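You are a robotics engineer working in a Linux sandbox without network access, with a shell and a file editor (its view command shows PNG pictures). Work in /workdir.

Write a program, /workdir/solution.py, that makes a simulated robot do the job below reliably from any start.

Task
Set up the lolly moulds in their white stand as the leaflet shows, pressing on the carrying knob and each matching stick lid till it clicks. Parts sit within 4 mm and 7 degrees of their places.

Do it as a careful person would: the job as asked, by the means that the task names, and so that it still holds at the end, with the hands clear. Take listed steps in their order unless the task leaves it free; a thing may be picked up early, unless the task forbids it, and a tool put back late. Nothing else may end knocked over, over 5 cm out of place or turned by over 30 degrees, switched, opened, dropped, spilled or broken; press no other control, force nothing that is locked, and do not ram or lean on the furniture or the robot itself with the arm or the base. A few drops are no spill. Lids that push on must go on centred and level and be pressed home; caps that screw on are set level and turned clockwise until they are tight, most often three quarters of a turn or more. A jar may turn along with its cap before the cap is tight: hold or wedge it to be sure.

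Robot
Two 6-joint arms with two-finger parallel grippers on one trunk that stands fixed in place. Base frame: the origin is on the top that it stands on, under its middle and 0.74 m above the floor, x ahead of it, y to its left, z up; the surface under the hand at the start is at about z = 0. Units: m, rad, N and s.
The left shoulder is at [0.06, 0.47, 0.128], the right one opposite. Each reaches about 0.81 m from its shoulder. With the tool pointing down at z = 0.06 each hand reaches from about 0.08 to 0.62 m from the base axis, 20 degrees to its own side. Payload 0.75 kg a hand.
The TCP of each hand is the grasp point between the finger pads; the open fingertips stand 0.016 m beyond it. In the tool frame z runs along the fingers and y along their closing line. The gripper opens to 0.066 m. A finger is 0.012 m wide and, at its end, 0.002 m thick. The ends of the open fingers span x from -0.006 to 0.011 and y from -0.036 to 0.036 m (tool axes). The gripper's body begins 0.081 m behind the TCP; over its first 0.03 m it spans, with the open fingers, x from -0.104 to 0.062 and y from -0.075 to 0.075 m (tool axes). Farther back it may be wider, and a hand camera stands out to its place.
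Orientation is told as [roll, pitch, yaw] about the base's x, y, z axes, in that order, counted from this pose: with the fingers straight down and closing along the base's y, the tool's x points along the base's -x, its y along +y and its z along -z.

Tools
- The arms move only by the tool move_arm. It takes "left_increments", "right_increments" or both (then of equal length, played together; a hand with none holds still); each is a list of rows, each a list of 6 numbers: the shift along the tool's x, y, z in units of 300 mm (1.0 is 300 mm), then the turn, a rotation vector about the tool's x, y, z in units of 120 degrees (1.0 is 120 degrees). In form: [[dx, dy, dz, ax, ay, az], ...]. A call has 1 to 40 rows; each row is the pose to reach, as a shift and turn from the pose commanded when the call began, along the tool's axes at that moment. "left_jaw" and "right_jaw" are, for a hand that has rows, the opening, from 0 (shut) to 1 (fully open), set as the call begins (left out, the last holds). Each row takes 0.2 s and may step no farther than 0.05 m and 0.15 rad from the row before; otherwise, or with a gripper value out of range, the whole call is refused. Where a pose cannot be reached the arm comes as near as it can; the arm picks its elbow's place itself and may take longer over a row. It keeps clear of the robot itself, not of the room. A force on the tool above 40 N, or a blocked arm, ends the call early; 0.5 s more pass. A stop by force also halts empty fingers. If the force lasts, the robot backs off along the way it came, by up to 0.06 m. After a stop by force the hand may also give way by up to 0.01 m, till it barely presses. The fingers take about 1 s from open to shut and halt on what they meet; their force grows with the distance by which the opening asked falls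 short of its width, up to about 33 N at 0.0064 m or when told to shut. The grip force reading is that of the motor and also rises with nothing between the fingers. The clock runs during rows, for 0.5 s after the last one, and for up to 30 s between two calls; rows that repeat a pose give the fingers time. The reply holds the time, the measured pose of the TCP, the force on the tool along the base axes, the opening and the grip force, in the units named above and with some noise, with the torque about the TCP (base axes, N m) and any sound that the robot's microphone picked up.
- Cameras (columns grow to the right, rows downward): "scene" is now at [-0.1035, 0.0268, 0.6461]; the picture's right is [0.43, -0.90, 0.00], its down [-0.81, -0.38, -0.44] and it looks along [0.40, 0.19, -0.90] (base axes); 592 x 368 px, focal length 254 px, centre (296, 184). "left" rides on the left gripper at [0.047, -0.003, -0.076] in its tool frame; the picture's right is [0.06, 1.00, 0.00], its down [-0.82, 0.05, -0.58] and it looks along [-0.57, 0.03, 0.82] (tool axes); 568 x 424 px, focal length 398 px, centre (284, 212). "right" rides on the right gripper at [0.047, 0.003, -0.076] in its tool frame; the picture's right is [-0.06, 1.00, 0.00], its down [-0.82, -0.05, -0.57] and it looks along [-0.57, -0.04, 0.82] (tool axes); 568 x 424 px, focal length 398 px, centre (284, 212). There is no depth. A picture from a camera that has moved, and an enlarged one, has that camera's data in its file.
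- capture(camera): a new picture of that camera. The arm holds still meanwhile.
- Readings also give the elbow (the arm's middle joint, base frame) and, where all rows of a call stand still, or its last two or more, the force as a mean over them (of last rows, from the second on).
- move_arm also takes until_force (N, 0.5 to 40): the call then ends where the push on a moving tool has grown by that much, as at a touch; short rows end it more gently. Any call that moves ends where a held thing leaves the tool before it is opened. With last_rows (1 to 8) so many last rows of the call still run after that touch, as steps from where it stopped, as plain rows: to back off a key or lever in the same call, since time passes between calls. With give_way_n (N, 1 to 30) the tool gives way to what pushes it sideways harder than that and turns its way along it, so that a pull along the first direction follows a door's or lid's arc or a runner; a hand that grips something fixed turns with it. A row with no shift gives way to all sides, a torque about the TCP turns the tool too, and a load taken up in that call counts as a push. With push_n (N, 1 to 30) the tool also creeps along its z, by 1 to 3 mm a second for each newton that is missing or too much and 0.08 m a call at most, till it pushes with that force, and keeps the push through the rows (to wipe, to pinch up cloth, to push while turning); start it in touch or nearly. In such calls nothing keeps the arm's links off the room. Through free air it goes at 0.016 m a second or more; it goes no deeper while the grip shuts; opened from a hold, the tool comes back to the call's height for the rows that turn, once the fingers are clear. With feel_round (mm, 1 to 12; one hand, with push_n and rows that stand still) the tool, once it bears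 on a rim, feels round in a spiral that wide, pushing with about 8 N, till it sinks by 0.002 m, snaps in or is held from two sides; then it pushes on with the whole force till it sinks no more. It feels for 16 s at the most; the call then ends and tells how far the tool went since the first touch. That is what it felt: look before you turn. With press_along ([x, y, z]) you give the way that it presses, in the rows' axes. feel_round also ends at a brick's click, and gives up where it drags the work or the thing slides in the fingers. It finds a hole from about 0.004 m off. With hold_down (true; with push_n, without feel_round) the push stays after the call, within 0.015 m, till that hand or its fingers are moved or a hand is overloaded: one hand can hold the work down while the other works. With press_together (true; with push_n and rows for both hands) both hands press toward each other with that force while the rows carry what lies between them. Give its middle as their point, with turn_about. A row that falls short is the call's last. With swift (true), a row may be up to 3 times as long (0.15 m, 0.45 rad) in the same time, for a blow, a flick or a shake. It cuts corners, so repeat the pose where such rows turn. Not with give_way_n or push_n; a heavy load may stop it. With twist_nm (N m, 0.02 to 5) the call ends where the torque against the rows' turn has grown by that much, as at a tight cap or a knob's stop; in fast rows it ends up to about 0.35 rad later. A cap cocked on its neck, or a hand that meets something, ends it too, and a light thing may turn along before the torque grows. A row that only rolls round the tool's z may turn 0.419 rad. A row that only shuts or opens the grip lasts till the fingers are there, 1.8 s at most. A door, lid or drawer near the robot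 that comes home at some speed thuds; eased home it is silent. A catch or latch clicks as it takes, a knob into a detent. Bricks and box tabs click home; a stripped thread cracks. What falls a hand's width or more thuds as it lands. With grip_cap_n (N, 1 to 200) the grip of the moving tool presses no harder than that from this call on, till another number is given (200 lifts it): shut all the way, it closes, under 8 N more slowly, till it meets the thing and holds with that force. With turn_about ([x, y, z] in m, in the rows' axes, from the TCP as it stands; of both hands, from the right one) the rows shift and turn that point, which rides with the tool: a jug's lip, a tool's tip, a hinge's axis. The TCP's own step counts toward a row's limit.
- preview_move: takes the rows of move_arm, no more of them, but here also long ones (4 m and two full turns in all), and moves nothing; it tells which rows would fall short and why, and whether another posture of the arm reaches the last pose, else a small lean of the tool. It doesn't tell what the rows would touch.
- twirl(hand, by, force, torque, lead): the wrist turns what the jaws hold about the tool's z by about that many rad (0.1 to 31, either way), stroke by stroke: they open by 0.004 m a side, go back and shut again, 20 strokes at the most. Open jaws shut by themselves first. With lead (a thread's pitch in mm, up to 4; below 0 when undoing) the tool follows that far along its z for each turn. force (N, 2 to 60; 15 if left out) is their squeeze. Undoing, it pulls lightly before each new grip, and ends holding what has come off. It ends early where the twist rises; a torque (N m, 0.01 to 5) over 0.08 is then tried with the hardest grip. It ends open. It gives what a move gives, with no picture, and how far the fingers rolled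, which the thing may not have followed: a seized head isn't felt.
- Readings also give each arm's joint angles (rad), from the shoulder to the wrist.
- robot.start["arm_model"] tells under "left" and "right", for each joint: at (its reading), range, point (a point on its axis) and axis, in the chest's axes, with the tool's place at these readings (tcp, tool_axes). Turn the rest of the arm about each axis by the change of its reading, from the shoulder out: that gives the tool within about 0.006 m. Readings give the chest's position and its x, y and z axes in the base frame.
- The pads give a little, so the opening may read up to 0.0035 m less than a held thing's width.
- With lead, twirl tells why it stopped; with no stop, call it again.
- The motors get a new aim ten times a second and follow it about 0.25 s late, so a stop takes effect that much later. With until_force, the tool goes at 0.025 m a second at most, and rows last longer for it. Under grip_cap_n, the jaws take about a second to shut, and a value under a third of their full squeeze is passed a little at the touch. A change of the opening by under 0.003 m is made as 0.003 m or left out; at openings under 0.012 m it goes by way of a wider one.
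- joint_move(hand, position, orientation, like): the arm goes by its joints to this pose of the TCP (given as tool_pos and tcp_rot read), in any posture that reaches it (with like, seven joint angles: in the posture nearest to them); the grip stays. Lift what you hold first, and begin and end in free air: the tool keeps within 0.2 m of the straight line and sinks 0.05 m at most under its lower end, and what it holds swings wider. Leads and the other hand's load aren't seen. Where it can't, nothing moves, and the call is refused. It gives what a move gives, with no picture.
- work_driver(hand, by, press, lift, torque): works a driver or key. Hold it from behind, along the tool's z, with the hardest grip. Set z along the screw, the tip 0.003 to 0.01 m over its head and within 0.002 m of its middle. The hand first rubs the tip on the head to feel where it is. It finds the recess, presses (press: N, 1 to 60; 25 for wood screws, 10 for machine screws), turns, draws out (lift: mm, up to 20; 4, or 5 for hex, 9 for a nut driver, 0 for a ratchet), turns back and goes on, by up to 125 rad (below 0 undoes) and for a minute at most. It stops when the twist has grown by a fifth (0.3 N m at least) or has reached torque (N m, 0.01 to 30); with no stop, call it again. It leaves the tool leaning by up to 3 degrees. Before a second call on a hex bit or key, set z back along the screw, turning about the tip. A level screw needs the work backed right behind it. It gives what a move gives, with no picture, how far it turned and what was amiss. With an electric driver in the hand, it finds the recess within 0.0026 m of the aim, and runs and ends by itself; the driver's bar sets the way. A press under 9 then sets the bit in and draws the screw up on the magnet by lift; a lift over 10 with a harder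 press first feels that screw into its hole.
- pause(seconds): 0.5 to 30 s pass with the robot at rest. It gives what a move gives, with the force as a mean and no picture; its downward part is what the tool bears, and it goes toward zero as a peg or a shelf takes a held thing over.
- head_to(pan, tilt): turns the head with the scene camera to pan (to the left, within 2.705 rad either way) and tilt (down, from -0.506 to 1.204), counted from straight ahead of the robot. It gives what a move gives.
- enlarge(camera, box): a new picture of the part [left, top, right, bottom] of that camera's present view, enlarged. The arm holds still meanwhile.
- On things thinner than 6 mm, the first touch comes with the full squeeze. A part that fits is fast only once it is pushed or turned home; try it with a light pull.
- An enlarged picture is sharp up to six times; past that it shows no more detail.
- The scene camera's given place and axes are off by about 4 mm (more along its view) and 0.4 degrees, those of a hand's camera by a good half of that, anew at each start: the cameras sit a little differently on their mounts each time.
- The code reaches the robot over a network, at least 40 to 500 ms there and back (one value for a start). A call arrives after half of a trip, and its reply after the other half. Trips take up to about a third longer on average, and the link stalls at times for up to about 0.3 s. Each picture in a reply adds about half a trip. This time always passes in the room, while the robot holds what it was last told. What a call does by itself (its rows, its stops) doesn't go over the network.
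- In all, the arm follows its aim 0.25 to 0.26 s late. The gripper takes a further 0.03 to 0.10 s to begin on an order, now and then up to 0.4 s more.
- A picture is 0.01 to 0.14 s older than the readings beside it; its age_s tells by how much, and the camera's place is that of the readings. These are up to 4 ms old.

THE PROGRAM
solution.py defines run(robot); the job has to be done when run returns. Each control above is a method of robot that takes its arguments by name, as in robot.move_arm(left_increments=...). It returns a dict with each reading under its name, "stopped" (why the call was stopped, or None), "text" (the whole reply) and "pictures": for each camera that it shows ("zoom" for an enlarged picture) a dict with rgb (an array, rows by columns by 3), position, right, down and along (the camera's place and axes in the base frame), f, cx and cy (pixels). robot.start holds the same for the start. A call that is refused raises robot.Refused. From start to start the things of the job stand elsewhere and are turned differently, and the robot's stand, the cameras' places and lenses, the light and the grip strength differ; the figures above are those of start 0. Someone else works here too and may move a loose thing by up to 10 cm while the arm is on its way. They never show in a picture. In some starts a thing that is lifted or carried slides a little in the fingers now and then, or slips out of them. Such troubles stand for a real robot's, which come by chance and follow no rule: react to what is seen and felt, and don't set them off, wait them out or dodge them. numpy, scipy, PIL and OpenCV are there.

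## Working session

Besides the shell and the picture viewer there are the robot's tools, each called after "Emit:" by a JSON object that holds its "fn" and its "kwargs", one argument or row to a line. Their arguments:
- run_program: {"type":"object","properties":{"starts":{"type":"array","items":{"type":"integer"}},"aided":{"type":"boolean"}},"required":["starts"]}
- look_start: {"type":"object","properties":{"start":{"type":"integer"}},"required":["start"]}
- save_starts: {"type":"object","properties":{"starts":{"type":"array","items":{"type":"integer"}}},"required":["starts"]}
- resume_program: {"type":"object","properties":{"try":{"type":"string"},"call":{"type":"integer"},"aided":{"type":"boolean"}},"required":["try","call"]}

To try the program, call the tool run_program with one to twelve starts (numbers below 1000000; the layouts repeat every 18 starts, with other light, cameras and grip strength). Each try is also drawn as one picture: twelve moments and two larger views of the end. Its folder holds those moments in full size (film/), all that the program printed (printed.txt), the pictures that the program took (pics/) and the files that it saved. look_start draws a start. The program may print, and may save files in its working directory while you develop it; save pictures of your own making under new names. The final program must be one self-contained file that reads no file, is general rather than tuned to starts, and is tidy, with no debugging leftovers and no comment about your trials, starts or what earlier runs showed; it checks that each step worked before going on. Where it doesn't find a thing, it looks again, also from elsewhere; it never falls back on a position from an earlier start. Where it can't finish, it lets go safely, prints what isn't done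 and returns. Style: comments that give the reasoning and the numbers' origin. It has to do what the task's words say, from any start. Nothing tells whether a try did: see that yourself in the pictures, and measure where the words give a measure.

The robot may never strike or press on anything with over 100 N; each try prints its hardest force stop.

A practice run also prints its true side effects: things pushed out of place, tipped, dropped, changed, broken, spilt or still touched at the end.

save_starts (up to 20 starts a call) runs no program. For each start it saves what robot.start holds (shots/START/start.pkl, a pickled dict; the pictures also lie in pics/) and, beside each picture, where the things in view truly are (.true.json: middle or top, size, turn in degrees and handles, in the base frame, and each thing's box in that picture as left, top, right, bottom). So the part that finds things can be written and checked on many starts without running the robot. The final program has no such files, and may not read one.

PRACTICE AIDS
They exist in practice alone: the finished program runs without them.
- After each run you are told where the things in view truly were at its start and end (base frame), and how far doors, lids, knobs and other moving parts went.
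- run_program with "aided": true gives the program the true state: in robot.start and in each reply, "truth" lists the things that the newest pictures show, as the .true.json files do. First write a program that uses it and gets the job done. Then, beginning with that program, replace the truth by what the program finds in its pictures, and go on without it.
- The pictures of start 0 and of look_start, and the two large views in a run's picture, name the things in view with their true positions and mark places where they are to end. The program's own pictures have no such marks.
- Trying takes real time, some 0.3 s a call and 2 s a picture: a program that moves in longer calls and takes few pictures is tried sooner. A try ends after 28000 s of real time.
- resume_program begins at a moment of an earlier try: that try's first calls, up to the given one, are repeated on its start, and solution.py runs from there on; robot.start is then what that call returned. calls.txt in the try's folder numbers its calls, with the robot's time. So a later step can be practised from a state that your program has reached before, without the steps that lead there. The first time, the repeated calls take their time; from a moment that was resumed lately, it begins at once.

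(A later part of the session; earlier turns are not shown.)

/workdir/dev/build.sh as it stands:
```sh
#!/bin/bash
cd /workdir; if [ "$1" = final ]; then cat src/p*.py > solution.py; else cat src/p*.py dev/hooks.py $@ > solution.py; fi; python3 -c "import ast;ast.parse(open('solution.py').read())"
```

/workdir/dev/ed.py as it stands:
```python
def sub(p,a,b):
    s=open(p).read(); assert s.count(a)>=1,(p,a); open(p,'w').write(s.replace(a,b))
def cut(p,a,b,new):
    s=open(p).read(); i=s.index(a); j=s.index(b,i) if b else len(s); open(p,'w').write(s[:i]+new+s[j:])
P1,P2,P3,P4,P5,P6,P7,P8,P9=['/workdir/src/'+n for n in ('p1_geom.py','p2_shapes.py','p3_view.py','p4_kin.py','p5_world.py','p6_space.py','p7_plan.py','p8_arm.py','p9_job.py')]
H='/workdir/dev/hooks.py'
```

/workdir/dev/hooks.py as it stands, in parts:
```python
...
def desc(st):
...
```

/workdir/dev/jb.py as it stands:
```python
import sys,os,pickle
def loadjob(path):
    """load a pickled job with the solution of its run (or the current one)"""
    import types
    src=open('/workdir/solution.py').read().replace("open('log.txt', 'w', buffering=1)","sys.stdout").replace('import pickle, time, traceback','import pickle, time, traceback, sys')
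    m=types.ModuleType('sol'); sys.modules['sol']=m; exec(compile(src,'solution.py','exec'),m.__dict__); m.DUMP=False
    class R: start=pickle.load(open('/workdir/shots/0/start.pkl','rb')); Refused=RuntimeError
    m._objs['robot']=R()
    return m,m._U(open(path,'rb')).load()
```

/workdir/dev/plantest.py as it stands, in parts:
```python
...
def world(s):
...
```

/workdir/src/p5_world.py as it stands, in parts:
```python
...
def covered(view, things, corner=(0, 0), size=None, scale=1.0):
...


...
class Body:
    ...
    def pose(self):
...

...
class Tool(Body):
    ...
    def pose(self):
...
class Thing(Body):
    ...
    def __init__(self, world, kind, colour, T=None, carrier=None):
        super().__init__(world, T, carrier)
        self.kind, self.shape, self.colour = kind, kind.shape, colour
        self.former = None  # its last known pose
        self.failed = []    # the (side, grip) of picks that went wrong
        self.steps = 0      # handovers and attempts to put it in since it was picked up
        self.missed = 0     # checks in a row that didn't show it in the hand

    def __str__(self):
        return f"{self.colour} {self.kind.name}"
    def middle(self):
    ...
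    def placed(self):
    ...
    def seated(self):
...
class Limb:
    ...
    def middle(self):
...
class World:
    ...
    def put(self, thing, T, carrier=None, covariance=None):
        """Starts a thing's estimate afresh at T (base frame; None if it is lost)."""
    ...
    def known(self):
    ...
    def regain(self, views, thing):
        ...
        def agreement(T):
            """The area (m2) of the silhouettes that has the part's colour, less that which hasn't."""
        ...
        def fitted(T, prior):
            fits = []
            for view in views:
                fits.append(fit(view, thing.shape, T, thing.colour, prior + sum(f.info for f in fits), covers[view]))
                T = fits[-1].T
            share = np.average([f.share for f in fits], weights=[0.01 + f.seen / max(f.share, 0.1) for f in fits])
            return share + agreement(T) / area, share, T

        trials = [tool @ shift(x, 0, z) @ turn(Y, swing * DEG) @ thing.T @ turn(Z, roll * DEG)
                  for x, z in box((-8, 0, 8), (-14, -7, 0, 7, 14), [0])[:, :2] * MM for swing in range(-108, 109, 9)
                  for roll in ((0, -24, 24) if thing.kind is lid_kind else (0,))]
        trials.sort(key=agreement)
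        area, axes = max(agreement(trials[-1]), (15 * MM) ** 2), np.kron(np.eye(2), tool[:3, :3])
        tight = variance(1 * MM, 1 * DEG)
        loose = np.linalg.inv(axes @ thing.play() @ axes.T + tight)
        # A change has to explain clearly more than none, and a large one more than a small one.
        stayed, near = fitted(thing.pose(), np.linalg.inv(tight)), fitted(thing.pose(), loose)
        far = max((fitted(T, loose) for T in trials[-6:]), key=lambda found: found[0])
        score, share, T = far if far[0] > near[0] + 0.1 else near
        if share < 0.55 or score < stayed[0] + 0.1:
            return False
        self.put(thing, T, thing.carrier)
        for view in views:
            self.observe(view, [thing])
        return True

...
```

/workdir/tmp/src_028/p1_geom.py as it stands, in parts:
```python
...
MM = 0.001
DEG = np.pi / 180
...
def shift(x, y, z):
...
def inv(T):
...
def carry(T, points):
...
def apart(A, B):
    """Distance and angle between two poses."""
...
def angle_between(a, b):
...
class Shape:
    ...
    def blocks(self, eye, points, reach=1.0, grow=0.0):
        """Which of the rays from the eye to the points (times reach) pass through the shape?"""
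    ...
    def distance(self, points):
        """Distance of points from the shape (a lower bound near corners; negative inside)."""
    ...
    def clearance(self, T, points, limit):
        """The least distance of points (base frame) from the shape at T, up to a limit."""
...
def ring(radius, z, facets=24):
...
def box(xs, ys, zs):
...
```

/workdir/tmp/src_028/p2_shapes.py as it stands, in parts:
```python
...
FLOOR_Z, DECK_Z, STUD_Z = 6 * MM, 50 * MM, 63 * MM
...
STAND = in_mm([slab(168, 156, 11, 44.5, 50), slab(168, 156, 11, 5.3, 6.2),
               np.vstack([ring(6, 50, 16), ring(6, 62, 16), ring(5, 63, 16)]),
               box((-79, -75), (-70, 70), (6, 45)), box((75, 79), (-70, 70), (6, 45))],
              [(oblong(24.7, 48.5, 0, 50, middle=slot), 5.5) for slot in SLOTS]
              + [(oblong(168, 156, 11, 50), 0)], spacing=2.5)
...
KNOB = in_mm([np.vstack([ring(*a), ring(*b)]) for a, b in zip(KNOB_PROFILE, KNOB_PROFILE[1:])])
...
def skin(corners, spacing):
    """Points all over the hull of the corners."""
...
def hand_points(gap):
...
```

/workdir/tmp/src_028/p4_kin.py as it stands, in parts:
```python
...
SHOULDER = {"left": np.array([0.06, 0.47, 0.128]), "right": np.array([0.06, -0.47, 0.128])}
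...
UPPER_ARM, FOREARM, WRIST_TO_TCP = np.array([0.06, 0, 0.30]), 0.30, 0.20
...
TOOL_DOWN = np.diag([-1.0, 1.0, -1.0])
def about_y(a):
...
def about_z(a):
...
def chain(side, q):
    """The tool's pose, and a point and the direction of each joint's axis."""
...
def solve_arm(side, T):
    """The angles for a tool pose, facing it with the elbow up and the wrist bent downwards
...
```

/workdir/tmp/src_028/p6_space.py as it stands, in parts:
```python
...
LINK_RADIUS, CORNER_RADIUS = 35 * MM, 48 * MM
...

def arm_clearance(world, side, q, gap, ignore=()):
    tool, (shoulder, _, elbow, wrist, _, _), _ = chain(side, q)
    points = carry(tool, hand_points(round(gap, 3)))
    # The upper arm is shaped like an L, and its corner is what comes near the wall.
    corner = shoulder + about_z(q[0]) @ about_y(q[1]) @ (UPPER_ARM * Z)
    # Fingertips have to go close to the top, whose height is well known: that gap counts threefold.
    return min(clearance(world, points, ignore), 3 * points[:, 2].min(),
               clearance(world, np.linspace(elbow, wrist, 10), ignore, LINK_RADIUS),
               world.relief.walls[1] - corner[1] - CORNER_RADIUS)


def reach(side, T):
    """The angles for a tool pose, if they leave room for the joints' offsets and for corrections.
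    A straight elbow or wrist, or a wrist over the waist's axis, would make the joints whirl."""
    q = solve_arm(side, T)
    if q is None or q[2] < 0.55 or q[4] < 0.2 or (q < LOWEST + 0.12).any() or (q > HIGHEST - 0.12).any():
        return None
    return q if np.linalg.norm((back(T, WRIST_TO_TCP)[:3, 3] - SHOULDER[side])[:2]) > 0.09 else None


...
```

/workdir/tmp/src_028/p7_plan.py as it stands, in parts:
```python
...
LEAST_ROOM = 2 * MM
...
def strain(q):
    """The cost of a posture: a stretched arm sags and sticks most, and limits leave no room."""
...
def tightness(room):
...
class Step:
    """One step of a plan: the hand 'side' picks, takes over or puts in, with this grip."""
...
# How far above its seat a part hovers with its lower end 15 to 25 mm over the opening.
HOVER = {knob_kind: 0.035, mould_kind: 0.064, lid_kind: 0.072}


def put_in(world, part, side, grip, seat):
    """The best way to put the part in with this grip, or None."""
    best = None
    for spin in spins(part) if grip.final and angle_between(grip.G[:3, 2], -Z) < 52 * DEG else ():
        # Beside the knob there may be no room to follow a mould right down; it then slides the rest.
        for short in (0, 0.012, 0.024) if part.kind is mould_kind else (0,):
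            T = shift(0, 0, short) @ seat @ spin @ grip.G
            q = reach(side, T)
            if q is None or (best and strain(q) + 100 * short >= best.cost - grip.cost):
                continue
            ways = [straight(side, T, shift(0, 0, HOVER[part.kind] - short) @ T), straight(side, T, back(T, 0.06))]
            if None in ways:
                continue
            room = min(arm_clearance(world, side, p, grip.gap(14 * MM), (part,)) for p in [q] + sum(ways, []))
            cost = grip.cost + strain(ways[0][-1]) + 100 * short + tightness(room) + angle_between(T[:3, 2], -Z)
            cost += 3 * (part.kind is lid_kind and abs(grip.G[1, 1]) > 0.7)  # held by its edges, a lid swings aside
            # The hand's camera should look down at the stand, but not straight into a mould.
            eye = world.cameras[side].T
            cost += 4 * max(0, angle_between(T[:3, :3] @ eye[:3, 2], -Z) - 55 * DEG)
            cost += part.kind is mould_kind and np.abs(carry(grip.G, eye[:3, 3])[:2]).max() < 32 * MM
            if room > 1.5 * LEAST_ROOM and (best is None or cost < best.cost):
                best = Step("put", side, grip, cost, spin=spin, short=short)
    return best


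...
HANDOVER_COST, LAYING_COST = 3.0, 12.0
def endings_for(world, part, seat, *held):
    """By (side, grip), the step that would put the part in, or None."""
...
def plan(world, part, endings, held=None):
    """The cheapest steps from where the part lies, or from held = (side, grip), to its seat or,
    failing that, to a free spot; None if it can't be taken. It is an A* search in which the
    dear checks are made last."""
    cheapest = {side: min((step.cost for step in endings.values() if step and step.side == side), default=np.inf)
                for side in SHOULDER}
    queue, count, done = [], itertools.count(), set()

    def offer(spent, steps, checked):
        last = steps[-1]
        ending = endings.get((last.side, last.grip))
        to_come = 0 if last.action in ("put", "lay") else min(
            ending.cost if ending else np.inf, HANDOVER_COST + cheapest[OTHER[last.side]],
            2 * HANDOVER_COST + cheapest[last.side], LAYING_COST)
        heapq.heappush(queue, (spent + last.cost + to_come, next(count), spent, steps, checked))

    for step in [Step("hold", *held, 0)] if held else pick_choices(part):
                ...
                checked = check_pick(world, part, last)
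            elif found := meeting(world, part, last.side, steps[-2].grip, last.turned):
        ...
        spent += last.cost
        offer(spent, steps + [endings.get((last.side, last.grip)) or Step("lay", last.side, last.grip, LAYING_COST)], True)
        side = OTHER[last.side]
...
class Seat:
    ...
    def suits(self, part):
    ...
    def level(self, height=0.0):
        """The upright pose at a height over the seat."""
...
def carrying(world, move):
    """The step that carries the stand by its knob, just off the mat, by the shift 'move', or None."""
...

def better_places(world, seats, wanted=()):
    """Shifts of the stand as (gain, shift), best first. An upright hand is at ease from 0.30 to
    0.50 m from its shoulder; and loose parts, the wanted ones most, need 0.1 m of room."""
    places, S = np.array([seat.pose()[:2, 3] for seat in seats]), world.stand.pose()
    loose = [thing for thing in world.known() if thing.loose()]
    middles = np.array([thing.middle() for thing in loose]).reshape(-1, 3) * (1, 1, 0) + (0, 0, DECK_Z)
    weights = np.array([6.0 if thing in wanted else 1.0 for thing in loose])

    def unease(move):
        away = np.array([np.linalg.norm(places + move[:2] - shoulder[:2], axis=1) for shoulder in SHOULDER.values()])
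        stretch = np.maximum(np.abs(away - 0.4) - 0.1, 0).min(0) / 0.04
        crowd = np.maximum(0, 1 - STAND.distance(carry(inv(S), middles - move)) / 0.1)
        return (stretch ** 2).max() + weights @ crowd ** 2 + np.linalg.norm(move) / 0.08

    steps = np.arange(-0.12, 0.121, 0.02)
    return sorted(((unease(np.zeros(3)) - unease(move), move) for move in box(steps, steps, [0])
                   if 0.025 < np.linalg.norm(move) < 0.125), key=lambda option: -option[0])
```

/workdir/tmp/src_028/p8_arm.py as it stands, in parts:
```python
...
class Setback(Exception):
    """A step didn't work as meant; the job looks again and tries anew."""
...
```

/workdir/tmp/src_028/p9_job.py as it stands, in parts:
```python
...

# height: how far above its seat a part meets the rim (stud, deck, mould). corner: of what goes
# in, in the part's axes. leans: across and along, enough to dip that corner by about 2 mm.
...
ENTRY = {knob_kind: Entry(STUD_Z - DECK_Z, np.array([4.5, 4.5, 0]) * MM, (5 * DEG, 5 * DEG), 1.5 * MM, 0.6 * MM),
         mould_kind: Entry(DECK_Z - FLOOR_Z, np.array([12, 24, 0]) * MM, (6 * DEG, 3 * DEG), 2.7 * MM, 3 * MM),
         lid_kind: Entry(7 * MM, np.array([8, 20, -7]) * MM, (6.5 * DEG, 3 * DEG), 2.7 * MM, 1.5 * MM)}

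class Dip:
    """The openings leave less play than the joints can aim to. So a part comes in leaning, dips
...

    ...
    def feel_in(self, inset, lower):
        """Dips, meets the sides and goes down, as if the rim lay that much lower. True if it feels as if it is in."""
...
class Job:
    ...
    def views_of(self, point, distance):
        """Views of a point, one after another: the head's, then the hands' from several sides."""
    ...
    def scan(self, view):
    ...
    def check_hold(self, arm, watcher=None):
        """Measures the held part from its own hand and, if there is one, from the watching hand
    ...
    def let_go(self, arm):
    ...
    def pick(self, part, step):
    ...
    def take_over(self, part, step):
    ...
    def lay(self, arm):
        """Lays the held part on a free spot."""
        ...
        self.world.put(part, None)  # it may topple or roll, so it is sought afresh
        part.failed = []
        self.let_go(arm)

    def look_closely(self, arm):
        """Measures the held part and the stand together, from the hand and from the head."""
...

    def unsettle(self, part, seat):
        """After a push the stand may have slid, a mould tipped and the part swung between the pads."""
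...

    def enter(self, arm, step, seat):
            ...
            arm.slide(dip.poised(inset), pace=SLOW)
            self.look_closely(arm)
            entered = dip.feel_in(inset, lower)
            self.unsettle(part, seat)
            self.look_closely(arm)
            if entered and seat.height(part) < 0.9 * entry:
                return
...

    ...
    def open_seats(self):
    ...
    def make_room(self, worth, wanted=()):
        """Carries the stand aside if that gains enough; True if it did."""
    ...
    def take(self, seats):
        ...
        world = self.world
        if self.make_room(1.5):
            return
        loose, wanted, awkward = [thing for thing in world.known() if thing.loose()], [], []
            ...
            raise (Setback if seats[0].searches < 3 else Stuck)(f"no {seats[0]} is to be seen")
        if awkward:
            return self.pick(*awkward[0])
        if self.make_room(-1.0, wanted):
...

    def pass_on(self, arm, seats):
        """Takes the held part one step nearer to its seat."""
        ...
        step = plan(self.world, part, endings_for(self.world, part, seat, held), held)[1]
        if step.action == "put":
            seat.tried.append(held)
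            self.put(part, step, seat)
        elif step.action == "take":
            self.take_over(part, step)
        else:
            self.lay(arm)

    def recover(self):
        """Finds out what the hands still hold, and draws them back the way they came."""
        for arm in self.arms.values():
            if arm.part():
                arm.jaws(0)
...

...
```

```bash
cd /workdir; cp -r src tmp/src_029pre; cat > tmp/e1.py <<'EOF'
import sys; sys.path[:0]=['dev']
from ed import *
# --- ENTRY table moves to the planner
s=open(P9).read()
i=s.index("# height: how far above its seat"); j=s.index("class Dip:")
table=s[i:j]; open(P9,'w').write(s[:i]+s[j:])
sub(P7,"""HOVER = {knob_kind: 0.035, mould_kind: 0.064, lid_kind: 0.072}

""","""HOVER = {knob_kind: 0.035, mould_kind: 0.064, lid_kind: 0.072}

"""+table.rstrip()+'''


def poor_sight(world, part, side, grip, P):
    """The cost of what the hand's camera can't see of a part that it holds at P. It should look down
    at the stand, and past the knob; and looking straight into a mould, it can't tell its tilt."""
    camera = P @ grip.G @ world.cameras[side].T
    cost = 4 * max(0, angle_between(camera[:3, 2], -Z) - 55 * DEG)
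    if world.knob.seated():
        local = inv(world.knob.pose())
        cost += 6 * KNOB.blocks(carry(local, camera[:3, 3]), carry(local @ P, part.kind.skin[::5])).mean()
    return cost + 3 * (part.kind is mould_kind and np.abs(carry(inv(P), camera[:3, 3])[:2]).max() < 32 * MM)

''')
cut(P7,"            room = min(arm_clearance(world, side, p, grip.gap(14 * MM), (part,)) for p in [q] + sum(ways, []))","            if room > 1.5 * LEAST_ROOM",
'''            # The fingers come in shut and leave open.
            room = min(arm_clearance(world, side, p, gap, (part,))
                       for way, gap in zip(ways, (round(grip.width, 3), grip.gap(14 * MM))) for p in [q] + way)
            cost = grip.cost + strain(ways[0][-1]) + 100 * short + tightness(room) + angle_between(T[:3, 2], -Z)
            cost += 3 * (part.kind is lid_kind and abs(grip.G[1, 1]) > 0.7)  # held by its edges, a lid swings aside
            cost += poor_sight(world, part, side, grip, shift(0, 0, ENTRY[part.kind].height) @ seat @ spin)
''')
# --- laying down again and again gets dearer
sub(P7,"    queue, count, done = [], itertools.count(), set()\n","    queue, count, done = [], itertools.count(), set()\n    to_lay = LAYING_COST + 3 * part.layings\n")
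sub(P7,"2 * HANDOVER_COST + cheapest[last.side], LAYING_COST)","2 * HANDOVER_COST + cheapest[last.side], to_lay)")
sub(P7,'or Step("lay", last.side, last.grip, LAYING_COST)], True)','or Step("lay", last.side, last.grip, to_lay)], True)')
sub(P5,"        self.missed = 0     # checks in a row that didn't show it in the hand\n","        self.missed = 0     # checks in a row that didn't show it in the hand\n        self.layings = 0    # how often it has been laid down again\n")
sub(P9,"        part.failed = []\n        self.let_go(arm)","        part.failed, part.layings = [], part.layings + 1\n        self.let_go(arm)")
# --- wall room
cut(P6,"def arm_clearance(","def reach(",'''def wall_room(world, side, q):
    """The upper arm is shaped like an L, and its corner is what comes near the wall."""
    corner = SHOULDER[side] + about_z(q[0]) @ about_y(q[1]) @ (UPPER_ARM * Z)
    return world.relief.walls[1] - corner[1] - CORNER_RADIUS


def arm_clearance(world, side, q, gap, ignore=()):
    tool, (_, _, elbow, wrist, _, _), _ = chain(side, q)
    points = carry(tool, hand_points(round(gap, 3)))
    # Fingertips have to go close to the top, whose height is well known: that gap counts threefold.
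    return min(clearance(world, points, ignore), 3 * points[:, 2].min(), wall_room(world, side, q),
               clearance(world, np.linspace(elbow, wrist, 10), ignore, LINK_RADIUS))


''')
cut(P7,"def better_places(","    steps = np.arange(-0.12",'''def better_places(world, seats, wanted=()):
    """Shifts of the stand as (gain, shift), best first. An upright hand is at ease from 0.30 to
    0.50 m from its shoulder, unless the wall is in the way of its upper arm; and loose parts,
    the wanted ones most, need 0.1 m of room."""
    places, S = {tuple(seat.pose()[:2, 3].round(2)) for seat in seats}, world.stand.pose()
    loose = [thing for thing in world.known() if thing.loose()]
    middles = np.array([thing.middle() for thing in loose]).reshape(-1, 3) * (1, 1, 0) + (0, 0, DECK_Z)
    weights = np.array([6.0 if thing in wanted else 1.0 for thing in loose])

    def stretch(side, place):
        q = solve_arm(side, pose(TOOL_DOWN, (*place, 0.15)))
        beyond = abs(np.linalg.norm(place - SHOULDER[side][:2]) - 0.4) - 0.1
        return (max(beyond, 0) / 0.04) ** 2 + (0 if q is None else tightness(wall_room(world, side, q)))

    def unease(move):
        crowd = np.maximum(0, 1 - STAND.distance(carry(inv(S), middles - move)) / 0.1)
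        return (max(min(stretch(side, place + move[:2]) for side in SHOULDER) for place in places)
                + weights @ crowd ** 2 + np.linalg.norm(move) / 0.08)

''')
cut(P7,"    steps = np.arange(-0.12",None,'''    steps, now = np.arange(-0.12, 0.121, 0.02), unease(np.zeros(3))
    return sorted(((now - unease(move), move) for move in box(steps, steps, [0])
                   if 0.025 < np.linalg.norm(move) < 0.125), key=lambda option: -option[0])
''')
# --- take
sub(P9,"        if self.make_room(1.5):\n","        if self.make_room(max(1.5 - 0.6 * max(len(seat.tried) for seat in seats), 0.2)):\n")
cut(P9,"        if awkward:\n            return self.pick(*awkward[0])","    def pass_on(",'''        awkward.sort(key=lambda option: option[0].layings)
        if awkward and awkward[0][0].layings < 2:  # laid down elsewhere, it may offer a better grip
            return self.pick(*awkward[0])
        if self.make_room(-1.0, wanted):
            return
        distances = {thing: min(other.shape.distance(carry(inv(other.pose()), thing.kind.skin)).min()
                                for other in wanted) for thing in loose if thing not in wanted and thing.layings < 2}
        for thing in sorted(distances, key=distances.get):
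            if distances[thing] < 0.08 and (steps := plan(world, thing, {})):
                self.pick(thing, steps[0])
                return self.lay(self.arms[steps[0].side])
        # What is in the way may be no more than ground that hasn't been seen well.
        for view in self.views_of(wanted[0].middle(), 0.3):
            self.scan(view)
        seats[0].searches += 1
        for part, _ in awkward:
            part.layings -= 1
        raise (Setback if seats[0].searches < 4 else Stuck)(f"the hands find no way to the {wanted[0]}")

''')
cut(P9,'''        if step.action == "put":
            seat.tried.append(held)''',"    def recover(",'''        if step.action == "take":
            return self.take_over(part, step)
        seat.tried.append(held)
        if step.action == "put":
            self.put(part, step, seat)
        else:
            self.lay(arm)

''')
# --- regain
sub(P5,"            return share + agreement(T) / area, share, T\n","            return share + agreement(T) / area, share, sum(f.seen for f in fits), T\n")
sub(P5,"        score, share, T = far if far[0] > near[0] + 0.1 else near\n","        score, share, _, T = far if far[0] > near[0] + 0.1 and far[2] > 0.16 else near\n")
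sub(P5,"        # A change has to explain clearly more than none, and a large one more than a small one.\n","        # A change has to explain clearly more than none. A large one has to explain more than a small\n        # one, and match half a part's outline (0.16 m): a few scraps of edge will fit anything.\n")
EOF
python3 tmp/e1.py && dev/build.sh && cat tmp/t8.py && sed -i 's/^def loadjob(path):/def loadjob(path):\n    m,job=_loadjob(path)\n    for t in job.world.things: t.__dict__.setdefault("layings",0)\n    return m,job\ndef _loadjob(path):/' dev/jb.py; OMP_NUM_THREADS=1 python3 tmp/t8.py 2>&1 | tail -40
```

```text
import sys,re,glob,os; sys.path[:0]=['dev']
from rep import *
def views_for(run,n):
    fs=[f'runs/{run}/s{k:03d}.pkl' for k in (n-1,n)]
    W,v2,part=state(fs[1])
    vs=[v2]
    if os.path.exists(fs[0]):
        W1,v1,_=state(fs[0]); vs=[v1,v2]
    W.enter(v2); W.observe(v2,W.known())
    return W,vs,part
cases=[('026_start20',n) for n in (191,300,347,352,502,584,638,751,947,1161,1607,1772,1779,1906)]+[('026_start25',407),('026_start30',205),('026_start30',212),('026_start30',361),('026_start30',443),('026_start39',552),('028_start50',789),('028_start52',441),('028_start48',241),('028_start48',246),('028_start48',250),('027_start38',59)]
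for run,n in cases:
    W,vs,part=views_for(run,n)
    def sup():
        out=[]
        for v in vs:
            W.enter(v); s=W.support(v,part,part.pose()); f=fit(v,part.shape,part.pose(),part.colour,np.linalg.inv(variance(1*MM,1*DEG)),W.covers(v,part,part.middle())); out.append(f'{s.shown:.2f}/{s.own:.2f} {f.seen*1000:3.0f}mm {f.share:.2f}')
        return ' ; '.join(out)
    a=sup(); T0=part.T.copy(); r=W.regain(vs,part); b=between(T0,part.T)
    print(run[2:].replace('_start','/'),n,part.kind.name[0],a,'|',int(r),'%2.0f %2.0f'%(np.linalg.norm(b[:3])*1000,np.linalg.norm(b[3:])/DEG),'|',sup())
6/20 191 m 0.88/0.88 119mm 0.52 ; 0.71/0.70 214mm 0.72 | 1 48 38 | 0.96/0.94 436mm 0.99 ; 0.87/0.84 274mm 0.91
6/20 300 m 0.91/0.87 180mm 0.46 ; 0.16/0.15   0mm 0.00 | 1 10  6 | 0.90/0.85 244mm 0.65 ; 0.13/0.12   0mm 0.00
6/20 347 m 0.91/0.74 280mm 0.69 ; 0.18/0.00   0mm 0.00 | 1 11 13 | 0.94/0.79 266mm 0.60 ; 0.11/0.00   0mm 0.00
6/20 352 m 0.90/0.74 284mm 0.69 ; 0.52/0.40 108mm 0.40 | 1 24  1 | 0.50/0.40 132mm 0.77 ; 0.37/0.36  98mm 0.61
6/20 502 m 0.81/0.78  93mm 0.37 ; 0.43/0.40   0mm 0.00 | 1 33 35 | 0.78/0.75 294mm 0.85 ; 0.47/0.45  21mm 1.00
6/20 584 m 0.68/0.61 165mm 0.75 ; 0.50/0.48  48mm 0.43 | 1 22 21 | 0.54/0.50 189mm 0.98 ; 0.56/0.53  82mm 0.43
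6/20 638 m 0.93/0.77 160mm 0.45 ; 0.56/0.53  60mm 0.31 | 0  0  0 | 0.93/0.77 160mm 0.45 ; 0.56/0.53  60mm 0.31
6/20 751 m 0.63/0.58 147mm 0.53 ; 0.49/0.48  33mm 0.32 | 1 25 25 | 0.56/0.52 180mm 0.98 ; 0.54/0.52  56mm 0.58
6/20 947 m 0.97/0.96 180mm 0.51 ; 0.32/0.29  87mm 0.43 | 1 16  3 | 0.95/0.90 375mm 0.92 ; 0.43/0.41 160mm 0.72
6/20 1161 m 0.95/0.94 165mm 0.49 ; 0.28/0.22  57mm 0.25 | 1 21  1 | 0.95/0.92 378mm 0.92 ; 0.38/0.34 116mm 0.49
6/20 1607 m 0.92/0.91 189mm 0.51 ; 0.32/0.26  33mm 0.22 | 1 18 16 | 0.92/0.88 249mm 0.63 ; 0.34/0.31  92mm 0.70
6/20 1772 m 0.77/0.72 146mm 0.49 ; 0.71/0.60  34mm 0.13 | 1 39 38 | 0.53/0.52 119mm 0.98 ; 0.81/0.75 174mm 0.85
6/20 1779 m 0.42/0.40  52mm 0.45 ; 0.27/0.18  22mm 0.12 | 1 25 20 | 0.50/0.45 138mm 0.92 ; 0.36/0.27 114mm 0.67
6/20 1906 m 0.94/0.75 200mm 0.49 ; 0.73/0.51  21mm 0.08 | 1 29 26 | 0.98/0.91 402mm 0.96 ; 0.66/0.63 237mm 0.83
6/25 407 m 0.85/0.83 189mm 0.57 ; 0.54/0.52  70mm 0.29 | 1 39 41 | 0.71/0.68 150mm 0.93 ; 0.75/0.72 340mm 0.98
6/30 205 m 0.90/0.88 112mm 0.49 ; 0.23/0.22   0mm 0.00 | 1 45 36 | 0.92/0.89 324mm 0.88 ; 0.23/0.21  15mm 0.71
6/30 212 m 0.99/0.92 174mm 0.40 ; 0.12/0.09   0mm 0.00 | 1 21 20 | 0.99/0.92 363mm 0.82 ; 0.10/0.09   0mm 0.00
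6/30 361 m 0.81/0.75 102mm 0.36 ; 0.61/0.59  48mm 0.62 | 1 45 39 | 0.52/0.50 110mm 0.94 ; 0.58/0.57  86mm 0.93
6/30 443 m 0.78/0.77 168mm 0.51 ; 0.88/0.77 200mm 0.65 | 1 18 18 | 0.91/0.87 312mm 0.87 ; 0.84/0.75 222mm 0.65
6/39 552 l 0.44/0.19  15mm 0.16 ; 0.47/0.00  14mm 0.06 | 1 63 88 | 0.52/0.48 129mm 1.00 ; 0.32/0.30  78mm 0.95
8/50 789 l 0.25/0.23  74mm 0.54 ; 0.71/0.52  45mm 0.17 | 1 12 25 | 0.34/0.32 134mm 0.96 ; 0.90/0.84 303mm 0.97
8/52 441 l 0.61/0.56  99mm 0.76 ; 0.77/0.60  33mm 0.28 | 1 10 15 | 0.61/0.54  92mm 0.98 ; 0.67/0.62 104mm 0.82
8/48 241 m 0.11/0.09  18mm 0.23 ; 0.02/0.02   0mm 0.00 | 0  0  0 | 0.11/0.09  18mm 0.23 ; 0.02/0.02   0mm 0.00
8/48 246 m 0.31/0.00   0mm 0.00 ; 0.56/0.46 143mm 0.52 | 1 95 70 | 0.59/0.00   0mm 0.00 ; 0.99/0.84 273mm 0.70
8/48 250 m 0.40/0.27  74mm 0.34 ; 0.14/0.12  24mm 0.23 | 1 40 32 | 0.76/0.54 168mm 0.60 ; 0.19/0.17  39mm 0.81
7/38 59 k 1.00/0.99 153mm 0.62 ; 0.28/0.27  36mm 1.00 | 1 50 33 | 0.97/0.96 106mm 0.57 ; 0.57/0.55  88mm 1.00
```

```bash
cd /workdir; cat > tmp/e2.py <<'EOF'
import sys; sys.path[:0]=['dev']
from ed import *
cut(P9,"    def look_closely(","    def unsettle(",'''    def look_closely(self, arm, step=None):
        """Measures the held part and the stand together, from the hand and from the head. A step's
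        way in was checked for its grip, so it is given up if the part has swung far from that."""
        self.check_hold(arm, "scene")
        if not self.world.stand.placed():
            raise Setback("the stand has gone")
        if step and apart(inv(arm.part().T), step.grip.G)[1] > 15 * DEG:
            raise Setback(f"the {arm.part()} has swung between the pads")

''')
sub(P9,'''            self.look_closely(arm)
            entered = dip.feel_in(inset, lower)
            self.unsettle(part, seat)
            self.look_closely(arm)
''','''            self.look_closely(arm, step)
            entered = dip.feel_in(inset, lower)
            self.unsettle(part, seat)
            self.look_closely(arm, None if entered else step)
''')
sub(P9,'''            self.unsettle(part, seat)
            self.look_closely(arm)
        raise Setback(f"the {part} doesn't find''','''            self.unsettle(part, seat)
            self.look_closely(arm, step)
        raise Setback(f"the {part} doesn't find''')
sub(P9,'''        self.look_closely(arm)
        arm.escape, arm.clicked''','''        self.look_closely(arm, step)
        arm.escape, arm.clicked''')
EOF
python3 tmp/e2.py; dev/build.sh; cat > tmp/t13.py <<'EOF'
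import sys,time; sys.path[:0]=['dev']
from jb import *
import numpy as np
for f in sys.argv[1:]:
    m,job=loadjob(f'runs/{f}.pkl'); w=job.world; np.set_printoptions(precision=3,suppress=True)
    seat=job.open_seats()[0]; print('==',f,seat,seat.pose()[:3,3],'stand',w.stand.pose()[:3,3],'carries',job.carries, [a.part() and str(a.part()) for a in job.arms.values()])
    parts=[t for t in w.known() if seat.suits(t) and not t.seated()]
    if parts:
        t=time.time(); E=m.endings_for(w,parts[0],seat); print('%.1fs'%(time.time()-t),sorted({(round(s.cost,1),m.desc(s)) for s in E.values() if s})[:5])
        for part in parts:
          if part.carrier is None:
            for n in (0,1,2):
                part.layings=n; p=m.plan(w,part,E); print(n,p and [m.desc(s) for s in p])
    t=time.time(); B=m.better_places(w,job.open_seats()); print('%.2fs'%(time.time()-t))
    print([(round(g,1),mv[:2],bool(m.carrying(w,mv))) for g,mv in B[:12]])
EOF
OMP_NUM_THREADS=1 python3 tmp/t13.py 028_start47/j0378 028_start47/j0394 028_start47/j0099 028_start45/j0164 028_start45/j0080 2>&1 | sed 's/np.float64//g; s/array//g'; ls runs/028_start48/j0*.pkl runs/028_start50/j0*.pkl | xargs -n1 basename | tr '\n' ' '; python3 dev/summ.py 028_start48 028_start50 | cut -c1-260
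```

```text
== 028_start47/j0378 teal mould [0.063 0.214 0.006] stand [ 0.108  0.165 -0.   ] carries 0 [None, None]
4.1s []
0 ['piR(z75 w24 a0 c1.0 out2)', 'laR(z75 w24 a0 c12.0)']
1 ['piR(z75 w24 a0 c1.0 out2)', 'laR(z75 w24 a0 c15.0)']
2 ['piR(z75 w24 a0 c1.0 out2)', 'laR(z75 w24 a0 c18.0)']
0.07s
[((19.7), ([ 0.  , -0.04]), False), ((19.7), ([ 0.02, -0.04]), False), ((19.6), ([-0.02, -0.04]), False), ((19.6), ([ 0.04, -0.04]), False), ((19.4), ([-0.04, -0.04]), False), ((19.4), ([ 0.06, -0.04]), False), ((19.3), ([ 0.1 , -0.02]), True), ((19.2), ([ 0.08, -0.04]), True), ((19.2), ([-0.06, -0.04]), False), ((19.1), ([ 0.02, -0.06]), False), ((19.1), ([ 0.12, -0.02]), True), ((19.1), ([ 0.  , -0.06]), False)]
== 028_start47/j0394 teal mould [0.082 0.197 0.006] stand [ 0.126  0.148 -0.   ] carries 1 [None, None]
5.2s [((7.7), 'puL(z76 w48 a45 c7.7 s24)')]
0 ['piR(z75 w24 a0 c1.0 out2)', 'laR(z75 w24 a0 c12.0)']
1 ['piR(z75 w24 a0 c1.0 out2)', 'laR(z75 w24 a0 c15.0)']
2 ['piR(z27 w46 a60 c4.1 out2)', 'taL(z76 w48 a45 c5.0)', 'puL(z76 w48 a45 c7.7 s24)']
0.07s
[((17.4), ([ 0.04, -0.02]), True), ((17.2), ([ 0.06, -0.02]), True), ((17.0), ([ 0.  , -0.04]), False), ((17.0), ([ 0.02, -0.02]), False), ((17.0), ([ 0.02, -0.04]), False), ((17.0), ([ 0.08, -0.02]), True), ((17.0), ([0.1, 0. ]), True), ((16.9), ([-0.02, -0.04]), False), ((16.9), ([ 0.04, -0.04]), False), ((16.8), ([ 0.1 , -0.02]), True), ((16.8), ([ 0.06, -0.04]), False), ((16.7), ([-0.04, -0.04]), False)]
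== 028_start47/j0099 teal mould [0.157 0.115 0.006] stand [ 0.114  0.165 -0.   ] carries 0 [None, None]
4.6s [((1.0), 'puL(z75 w48 a15 c1.0)'), ((1.2), 'puR(z75 w24 a15 c1.2)'), ((1.3), 'puL(z75 w24 a15 c1.3)'), ((1.5), 'puL(z75 w48 a0 c1.5)'), ((1.8), 'puL(z75 w24 a15 c1.8)')]
0 ['piL(z75 w24 a0 c1.0 out2)', 'puL(z75 w24 a0 c1.9)']
1 ['piL(z75 w24 a0 c1.0 out2)', 'puL(z75 w24 a0 c1.9)']
2 ['piL(z75 w24 a0 c1.0 out2)', 'puL(z75 w24 a0 c1.9)']
0 ['piL(z75 w24 a0 c1.0 out2)', 'puL(z75 w24 a0 c1.9)']
1 ['piL(z75 w24 a0 c1.0 out2)', 'puL(z75 w24 a0 c1.9)']
2 ['piL(z75 w24 a0 c1.0 out2)', 'puL(z75 w24 a0 c1.9)']
0.08s
[((20.0), ([-0.02, -0.04]), False), ((19.9), ([-0.04, -0.04]), False), ((19.8), ([ 0.  , -0.04]), False), ((19.7), ([-0.06, -0.04]), False), ((19.5), ([-0.08, -0.04]), False), ((19.5), ([-0.1 , -0.04]), False), ((19.4), ([-0.04, -0.06]), False), ((19.4), ([-0.02, -0.06]), False), ((19.4), ([ 0.02, -0.04]), False), ((19.3), ([-0.1 , -0.06]), False), ((19.3), ([-0.06, -0.06]), False), ((19.2), ([ 0.  , -0.06]), False)]
== 028_start45/j0164 yellow mould [ 0.374 -0.062  0.006] stand [ 0.369 -0.019  0.   ] carries 0 [None, None]
4.0s [((1.6), 'puR(z75 w24 a0 c1.6)'), ((1.8), 'puR(z75 w24 a0 c1.8)'), ((2.0), 'puR(z75 w24 a15 c2.0 s12)'), ((2.3), 'puR(z75 w24 a15 c2.3 s12)'), ((2.6), 'puR(z75 w24 a0 c2.6)')]
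0 ['piL(z24 w22 a60 c3.9 out2)', 'taR(z75 w24 a30 c4.1)', 'puR(z75 w24 a30 c3.7 s12)']
1 ['piL(z24 w22 a60 c3.9 out2)', 'taR(z75 w24 a30 c4.1)', 'puR(z75 w24 a30 c3.7 s12)']
2 ['piL(z24 w22 a60 c3.9 out2)', 'taR(z75 w24 a30 c4.1)', 'puR(z75 w24 a30 c3.7 s12)']
0 ['piR(z76 w24 a45 c4.0 out2)', 'puR(z76 w24 a45 c5.8 s12)']
1 ['piR(z76 w24 a45 c4.0 out2)', 'puR(z76 w24 a45 c5.8 s12)']
2 ['piR(z76 w24 a45 c4.0 out2)', 'puR(z76 w24 a45 c5.8 s12)']
0.07s
[((0.6), ([-0.06, -0.08]), False), ((0.6), ([-0.04, -0.08]), False), ((0.5), ([-0.08, -0.08]), False), ((0.5), ([-0.04,  0.  ]), False), ((0.4), ([-0.04, -0.1 ]), False), ((0.4), ([-0.06, -0.06]), False), ((0.4), ([-0.06, -0.1 ]), False), ((0.3), ([-0.04,  0.02]), True), ((0.3), ([-0.08, -0.06]), False), ((0.3), ([-0.02, -0.08]), False), ((0.3), ([-0.02, -0.1 ]), False), ((0.3), ([-0.04, -0.06]), False)]
== 028_start45/j0080 teal mould [ 0.425 -0.051  0.006] stand [ 0.37  -0.015  0.   ] carries 0 [None, None]
3.6s [((0.9), 'puR(z75 w24 a15 c0.9)'), ((1.5), 'puR(z75 w24 a15 c1.5)'), ((2.0), 'puR(z75 w24 a30 c2.0)'), ((2.1), 'puR(z75 w24 a0 c2.1)'), ((2.3), 'puR(z75 w24 a30 c2.3)')]
0 ['piL(z24 w22 a45 c3.4 out2)', 'taR(z75 w24 a30 c4.3)', 'puR(z75 w24 a30 c2.3)']
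1 ['piL(z24 w22 a45 c3.4 out2)', 'taR(z75 w24 a30 c4.3)', 'puR(z75 w24 a30 c2.3)']
2 ['piL(z24 w22 a45 c3.4 out2)', 'taR(z75 w24 a30 c4.3)', 'puR(z75 w24 a30 c2.3)']
0 ['piL(z24 w22 a60 c3.6 out2)', 'taR(z75 w24 a30 c4.1)', 'puR(z75 w24 a30 c2.0)']
1 ['piL(z24 w22 a60 c3.6 out2)', 'taR(z75 w24 a30 c4.1)', 'puR(z75 w24 a30 c2.0)']
2 ['piL(z24 w22 a60 c3.6 out2)', 'taR(z75 w24 a30 c4.1)', 'puR(z75 w24 a30 c2.0)']
0.08s
[((0.7), ([-0.06, -0.08]), False), ((0.6), ([-0.04, -0.08]), False), ((0.6), ([-0.08, -0.08]), False), ((0.5), ([-0.04, -0.1 ]), False), ((0.4), ([-0.06, -0.1 ]), False), ((0.4), ([-0.04,  0.  ]), False), ((0.4), ([-0.02, -0.1 ]), False), ((0.4), ([-0.06, -0.06]), False), ((0.4), ([-0.02, -0.08]), False), ((0.4), ([-0.08, -0.06]), False), ((0.3), ([-0.04, -0.06]), False), ((0.2), ([-0.06,  0.  ]), False)]
j0021.pkl j0034.pkl j0049.pkl j0079.pkl j0093.pkl j0120.pkl j0133.pkl j0250.pkl j0286.pkl j0299.pkl j0333.pkl j0346.pkl j0374.pkl j0387.pkl j0438.pkl j0451.pkl j0481.pkl j0495.pkl j0508.pkl j0523.pkl j0556.pkl j0568.pkl j0583.pkl j0622.pkl j0636.pkl j0650.pkl j0685.pkl j0701.pkl j0715.pkl j0742.pkl j0755.pkl j0769.pkl j0822.pkl j0835.pkl j0848.pkl j0933.pkl j0021.pkl j0034.pkl j0047.pkl j0074.pkl j0088.pkl j0125.pkl j0137.pkl j0168.pkl j0180.pkl j0228.pkl j0241.pkl j0270.pkl j0284.pkl j0315.pkl j0330.pkl j0434.pkl j0461.pkl j0475.pkl j0492.pkl j0526.pkl j0539.pkl j0553.pkl j0579.pkl j0592.pkl j0607.pkl j0634.pkl j0648.pkl j0662.pkl j0692.pkl j0706.pkl j0720.pkl j0735.pkl j0773.pkl j0786.pkl j0791.pkl j0804.pkl j0836.pkl == 028_start48 
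25 wK piR taL puLa15 .S in click21
83 pM piR puRa31 .SR in
124 yM piL puLa16 .s ,s ,s regain199[ 0.3 -0.1 -1.7] [ 1.1 -1.2 0.3] ,s .sr regain241[ 46.5 -0.5 -84.7] [ 0.2 86.2 0.1] regain246[-25.4 -5.6 91.2] [ -4.8 -69.9 -4.9] !246:yellow mould doesn't find its opening! regain250[-37.7 6.8 -11.4] [ -2.4 -32.1 4.7] puL .
290 tM piL puL .SR in
337 tM piL puLa31 .SR in
378 yM piL puLa16 .sr .SR in
442 pM piL puLa16 .SR in
485 pL piR taL taR puR ,S in click18
560 yL piR taL puL .sR in click24
626 tL piR taL puL .S in click17
689 tL piR taL puLa30 .S in click15
746 yL piR taL puL ,sr .S in click21
826 pL piR taL puL .sr ,sr .sR in click14
== 028_start50 
25 wK piR taL puL .S in click20
78 tM piL puL regain94[-2.4 1.2 1.9] [-0.3 -1.2 -1.1] ,SR in
129 yM piL puL .SR in
172 pM piL puL .s ,sR in
232 pM piL puL ,SR in
274 yM piL puL ,sR in
319 tM piL puLa51 ,s ,s ,s ,s ,s !431:teal mould doesn't find its opening! puLa32 ,SR in
465 tL piR taL puL .S in click19
530 yL piL taR puRa30 .S in click19
583 pL piR taL puL .S in click19
638 pL piR taL puL .S in click20
696 yL piL taR taL puL .sR in click20
777 tL piR taL regain789[-2.3 -0.4 11.7] [ 0.3 -25.5 -0.5] !789:teal lid has slid! taL puL .S in click23
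```

```bash
cd /workdir; awk 'length>120{print FILENAME":"FNR": "length": "$0}' src/p*.py; python3 -m pyflakes <(cat src/p*.py) 2>&1 | head
```

```text
src/p6_space.py:13: 128:     counts = (floor[..., 0] < 0.68) & (floor[..., 1] < 0.65) & (covered(view, covers, scale=scale, size=grid.shape[1::-1]) == 0)
src/p7_plan.py:301: 122:         free = [clearance(world, ring(radius, 0.02, 12) + spot, (part,), 0.015) > 0 for radius in np.arange(1, 6) * 0.025]
src/p7_plan.py:386: 132:     if any(clearance(world, points + move * k, load) < least for k in np.linspace(0, 1, 2 + int(np.linalg.norm(move) / 0.008))[1:]):
src/p9_job.py:45: 123:         return self.seat.level(self.height + height) @ shift(*-inset * self.way) @ self.lean @ self.spin @ inv(self.part.T)
src/p9_job.py:366: 126:         dips[1:] = sorted((dip for dip in dips[1:] if dip.cost() < dips[0].cost() + 3), key=lambda dip: dip.way @ dips[0].way)
python3.13: No module named pyflakes
```

```bash
cd /workdir; cat > tmp/e3.py <<'EOF'
import sys; sys.path[:0]=['dev']
from ed import *
sub(P6,"    counts = (floor[..., 0] < 0.68) & (floor[..., 1] < 0.65) & (covered(view, covers, scale=scale, size=grid.shape[1::-1]) == 0)\n",
"    counts = (floor[..., :2] < (0.68, 0.65)).all(2) & (covered(view, covers, scale=scale, size=grid.shape[1::-1]) == 0)\n")
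sub(P7,"        free = [clearance(world, ring(radius, 0.02, 12) + spot, (part,), 0.015) > 0 for radius in np.arange(1, 6) * 0.025]\n",
"        free = [clearance(world, ring(0.025 * k, 0.02, 12) + spot, (part,), 0.015) > 0 for k in range(1, 6)]\n")
sub(P7,"    if any(clearance(world, points + move * k, load) < least for k in np.linspace(0, 1, 2 + int(np.linalg.norm(move) / 0.008))[1:]):\n",
"    count = 1 + int(np.linalg.norm(move) / 0.008)\n    if any(clearance(world, points + move * k / count, load) < least for k in range(1, count + 1)):\n")
sub(P9,"        return self.seat.level(self.height + height) @ shift(*-inset * self.way) @ self.lean @ self.spin @ inv(self.part.T)\n",
"        upright = self.seat.level(self.height + height) @ shift(*-inset * self.way)\n        return upright @ self.lean @ self.spin @ inv(self.part.T)\n")
sub(P9,"        dips[1:] = sorted((dip for dip in dips[1:] if dip.cost() < dips[0].cost() + 3), key=lambda dip: dip.way @ dips[0].way)\n",
"        dips[1:] = sorted((dip for dip in dips[1:] if dip.cost() < dips[0].cost() + 3),\n                          key=lambda dip: dip.way @ dips[0].way)\n")
EOF
python3 tmp/e3.py; dev/build.sh; awk 'length>120{print FILENAME":"FNR": "length": "$0}' src/p*.py
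cat > tmp/unused.py <<'EOF'
import re,glob,ast,collections
src=''.join(open(f).read() for f in sorted(glob.glob('src/p*.py')))
t=ast.parse(src); defs=set(); uses=collections.Counter()
for n in ast.walk(t):
    if isinstance(n,(ast.FunctionDef,ast.ClassDef)): defs.add(n.name)
    if isinstance(n,ast.Name): (defs.add(n.id) if isinstance(n.ctx,ast.Store) else uses.update([n.id]))
    if isinstance(n,ast.Attribute): (defs.add(n.attr) if isinstance(n.ctx,ast.Store) else uses.update([n.attr]))
    if isinstance(n,ast.arg): defs.add(n.arg)
    if isinstance(n,ast.alias): defs.add(n.name)
print(sorted(d for d in defs if not uses[d]))
for f in ast.walk(t):
    if isinstance(f,ast.FunctionDef):
        st={n.id for n in ast.walk(f) if isinstance(n,ast.Name) and isinstance(n.ctx,ast.Store)}|{a.arg for a in f.args.args}
        ld={n.id for n in ast.walk(f) if isinstance(n,ast.Name) and isinstance(n.ctx,ast.Load)}
        if st-ld-{'_','self'}: print(f.name,st-ld-{'_','self'})
EOF
python3 tmp/unused.py; rm -rf tmp/src_029; cp -r src tmp/src_029
```

```text
['_', '__str__', 'numpy', 'run']
```

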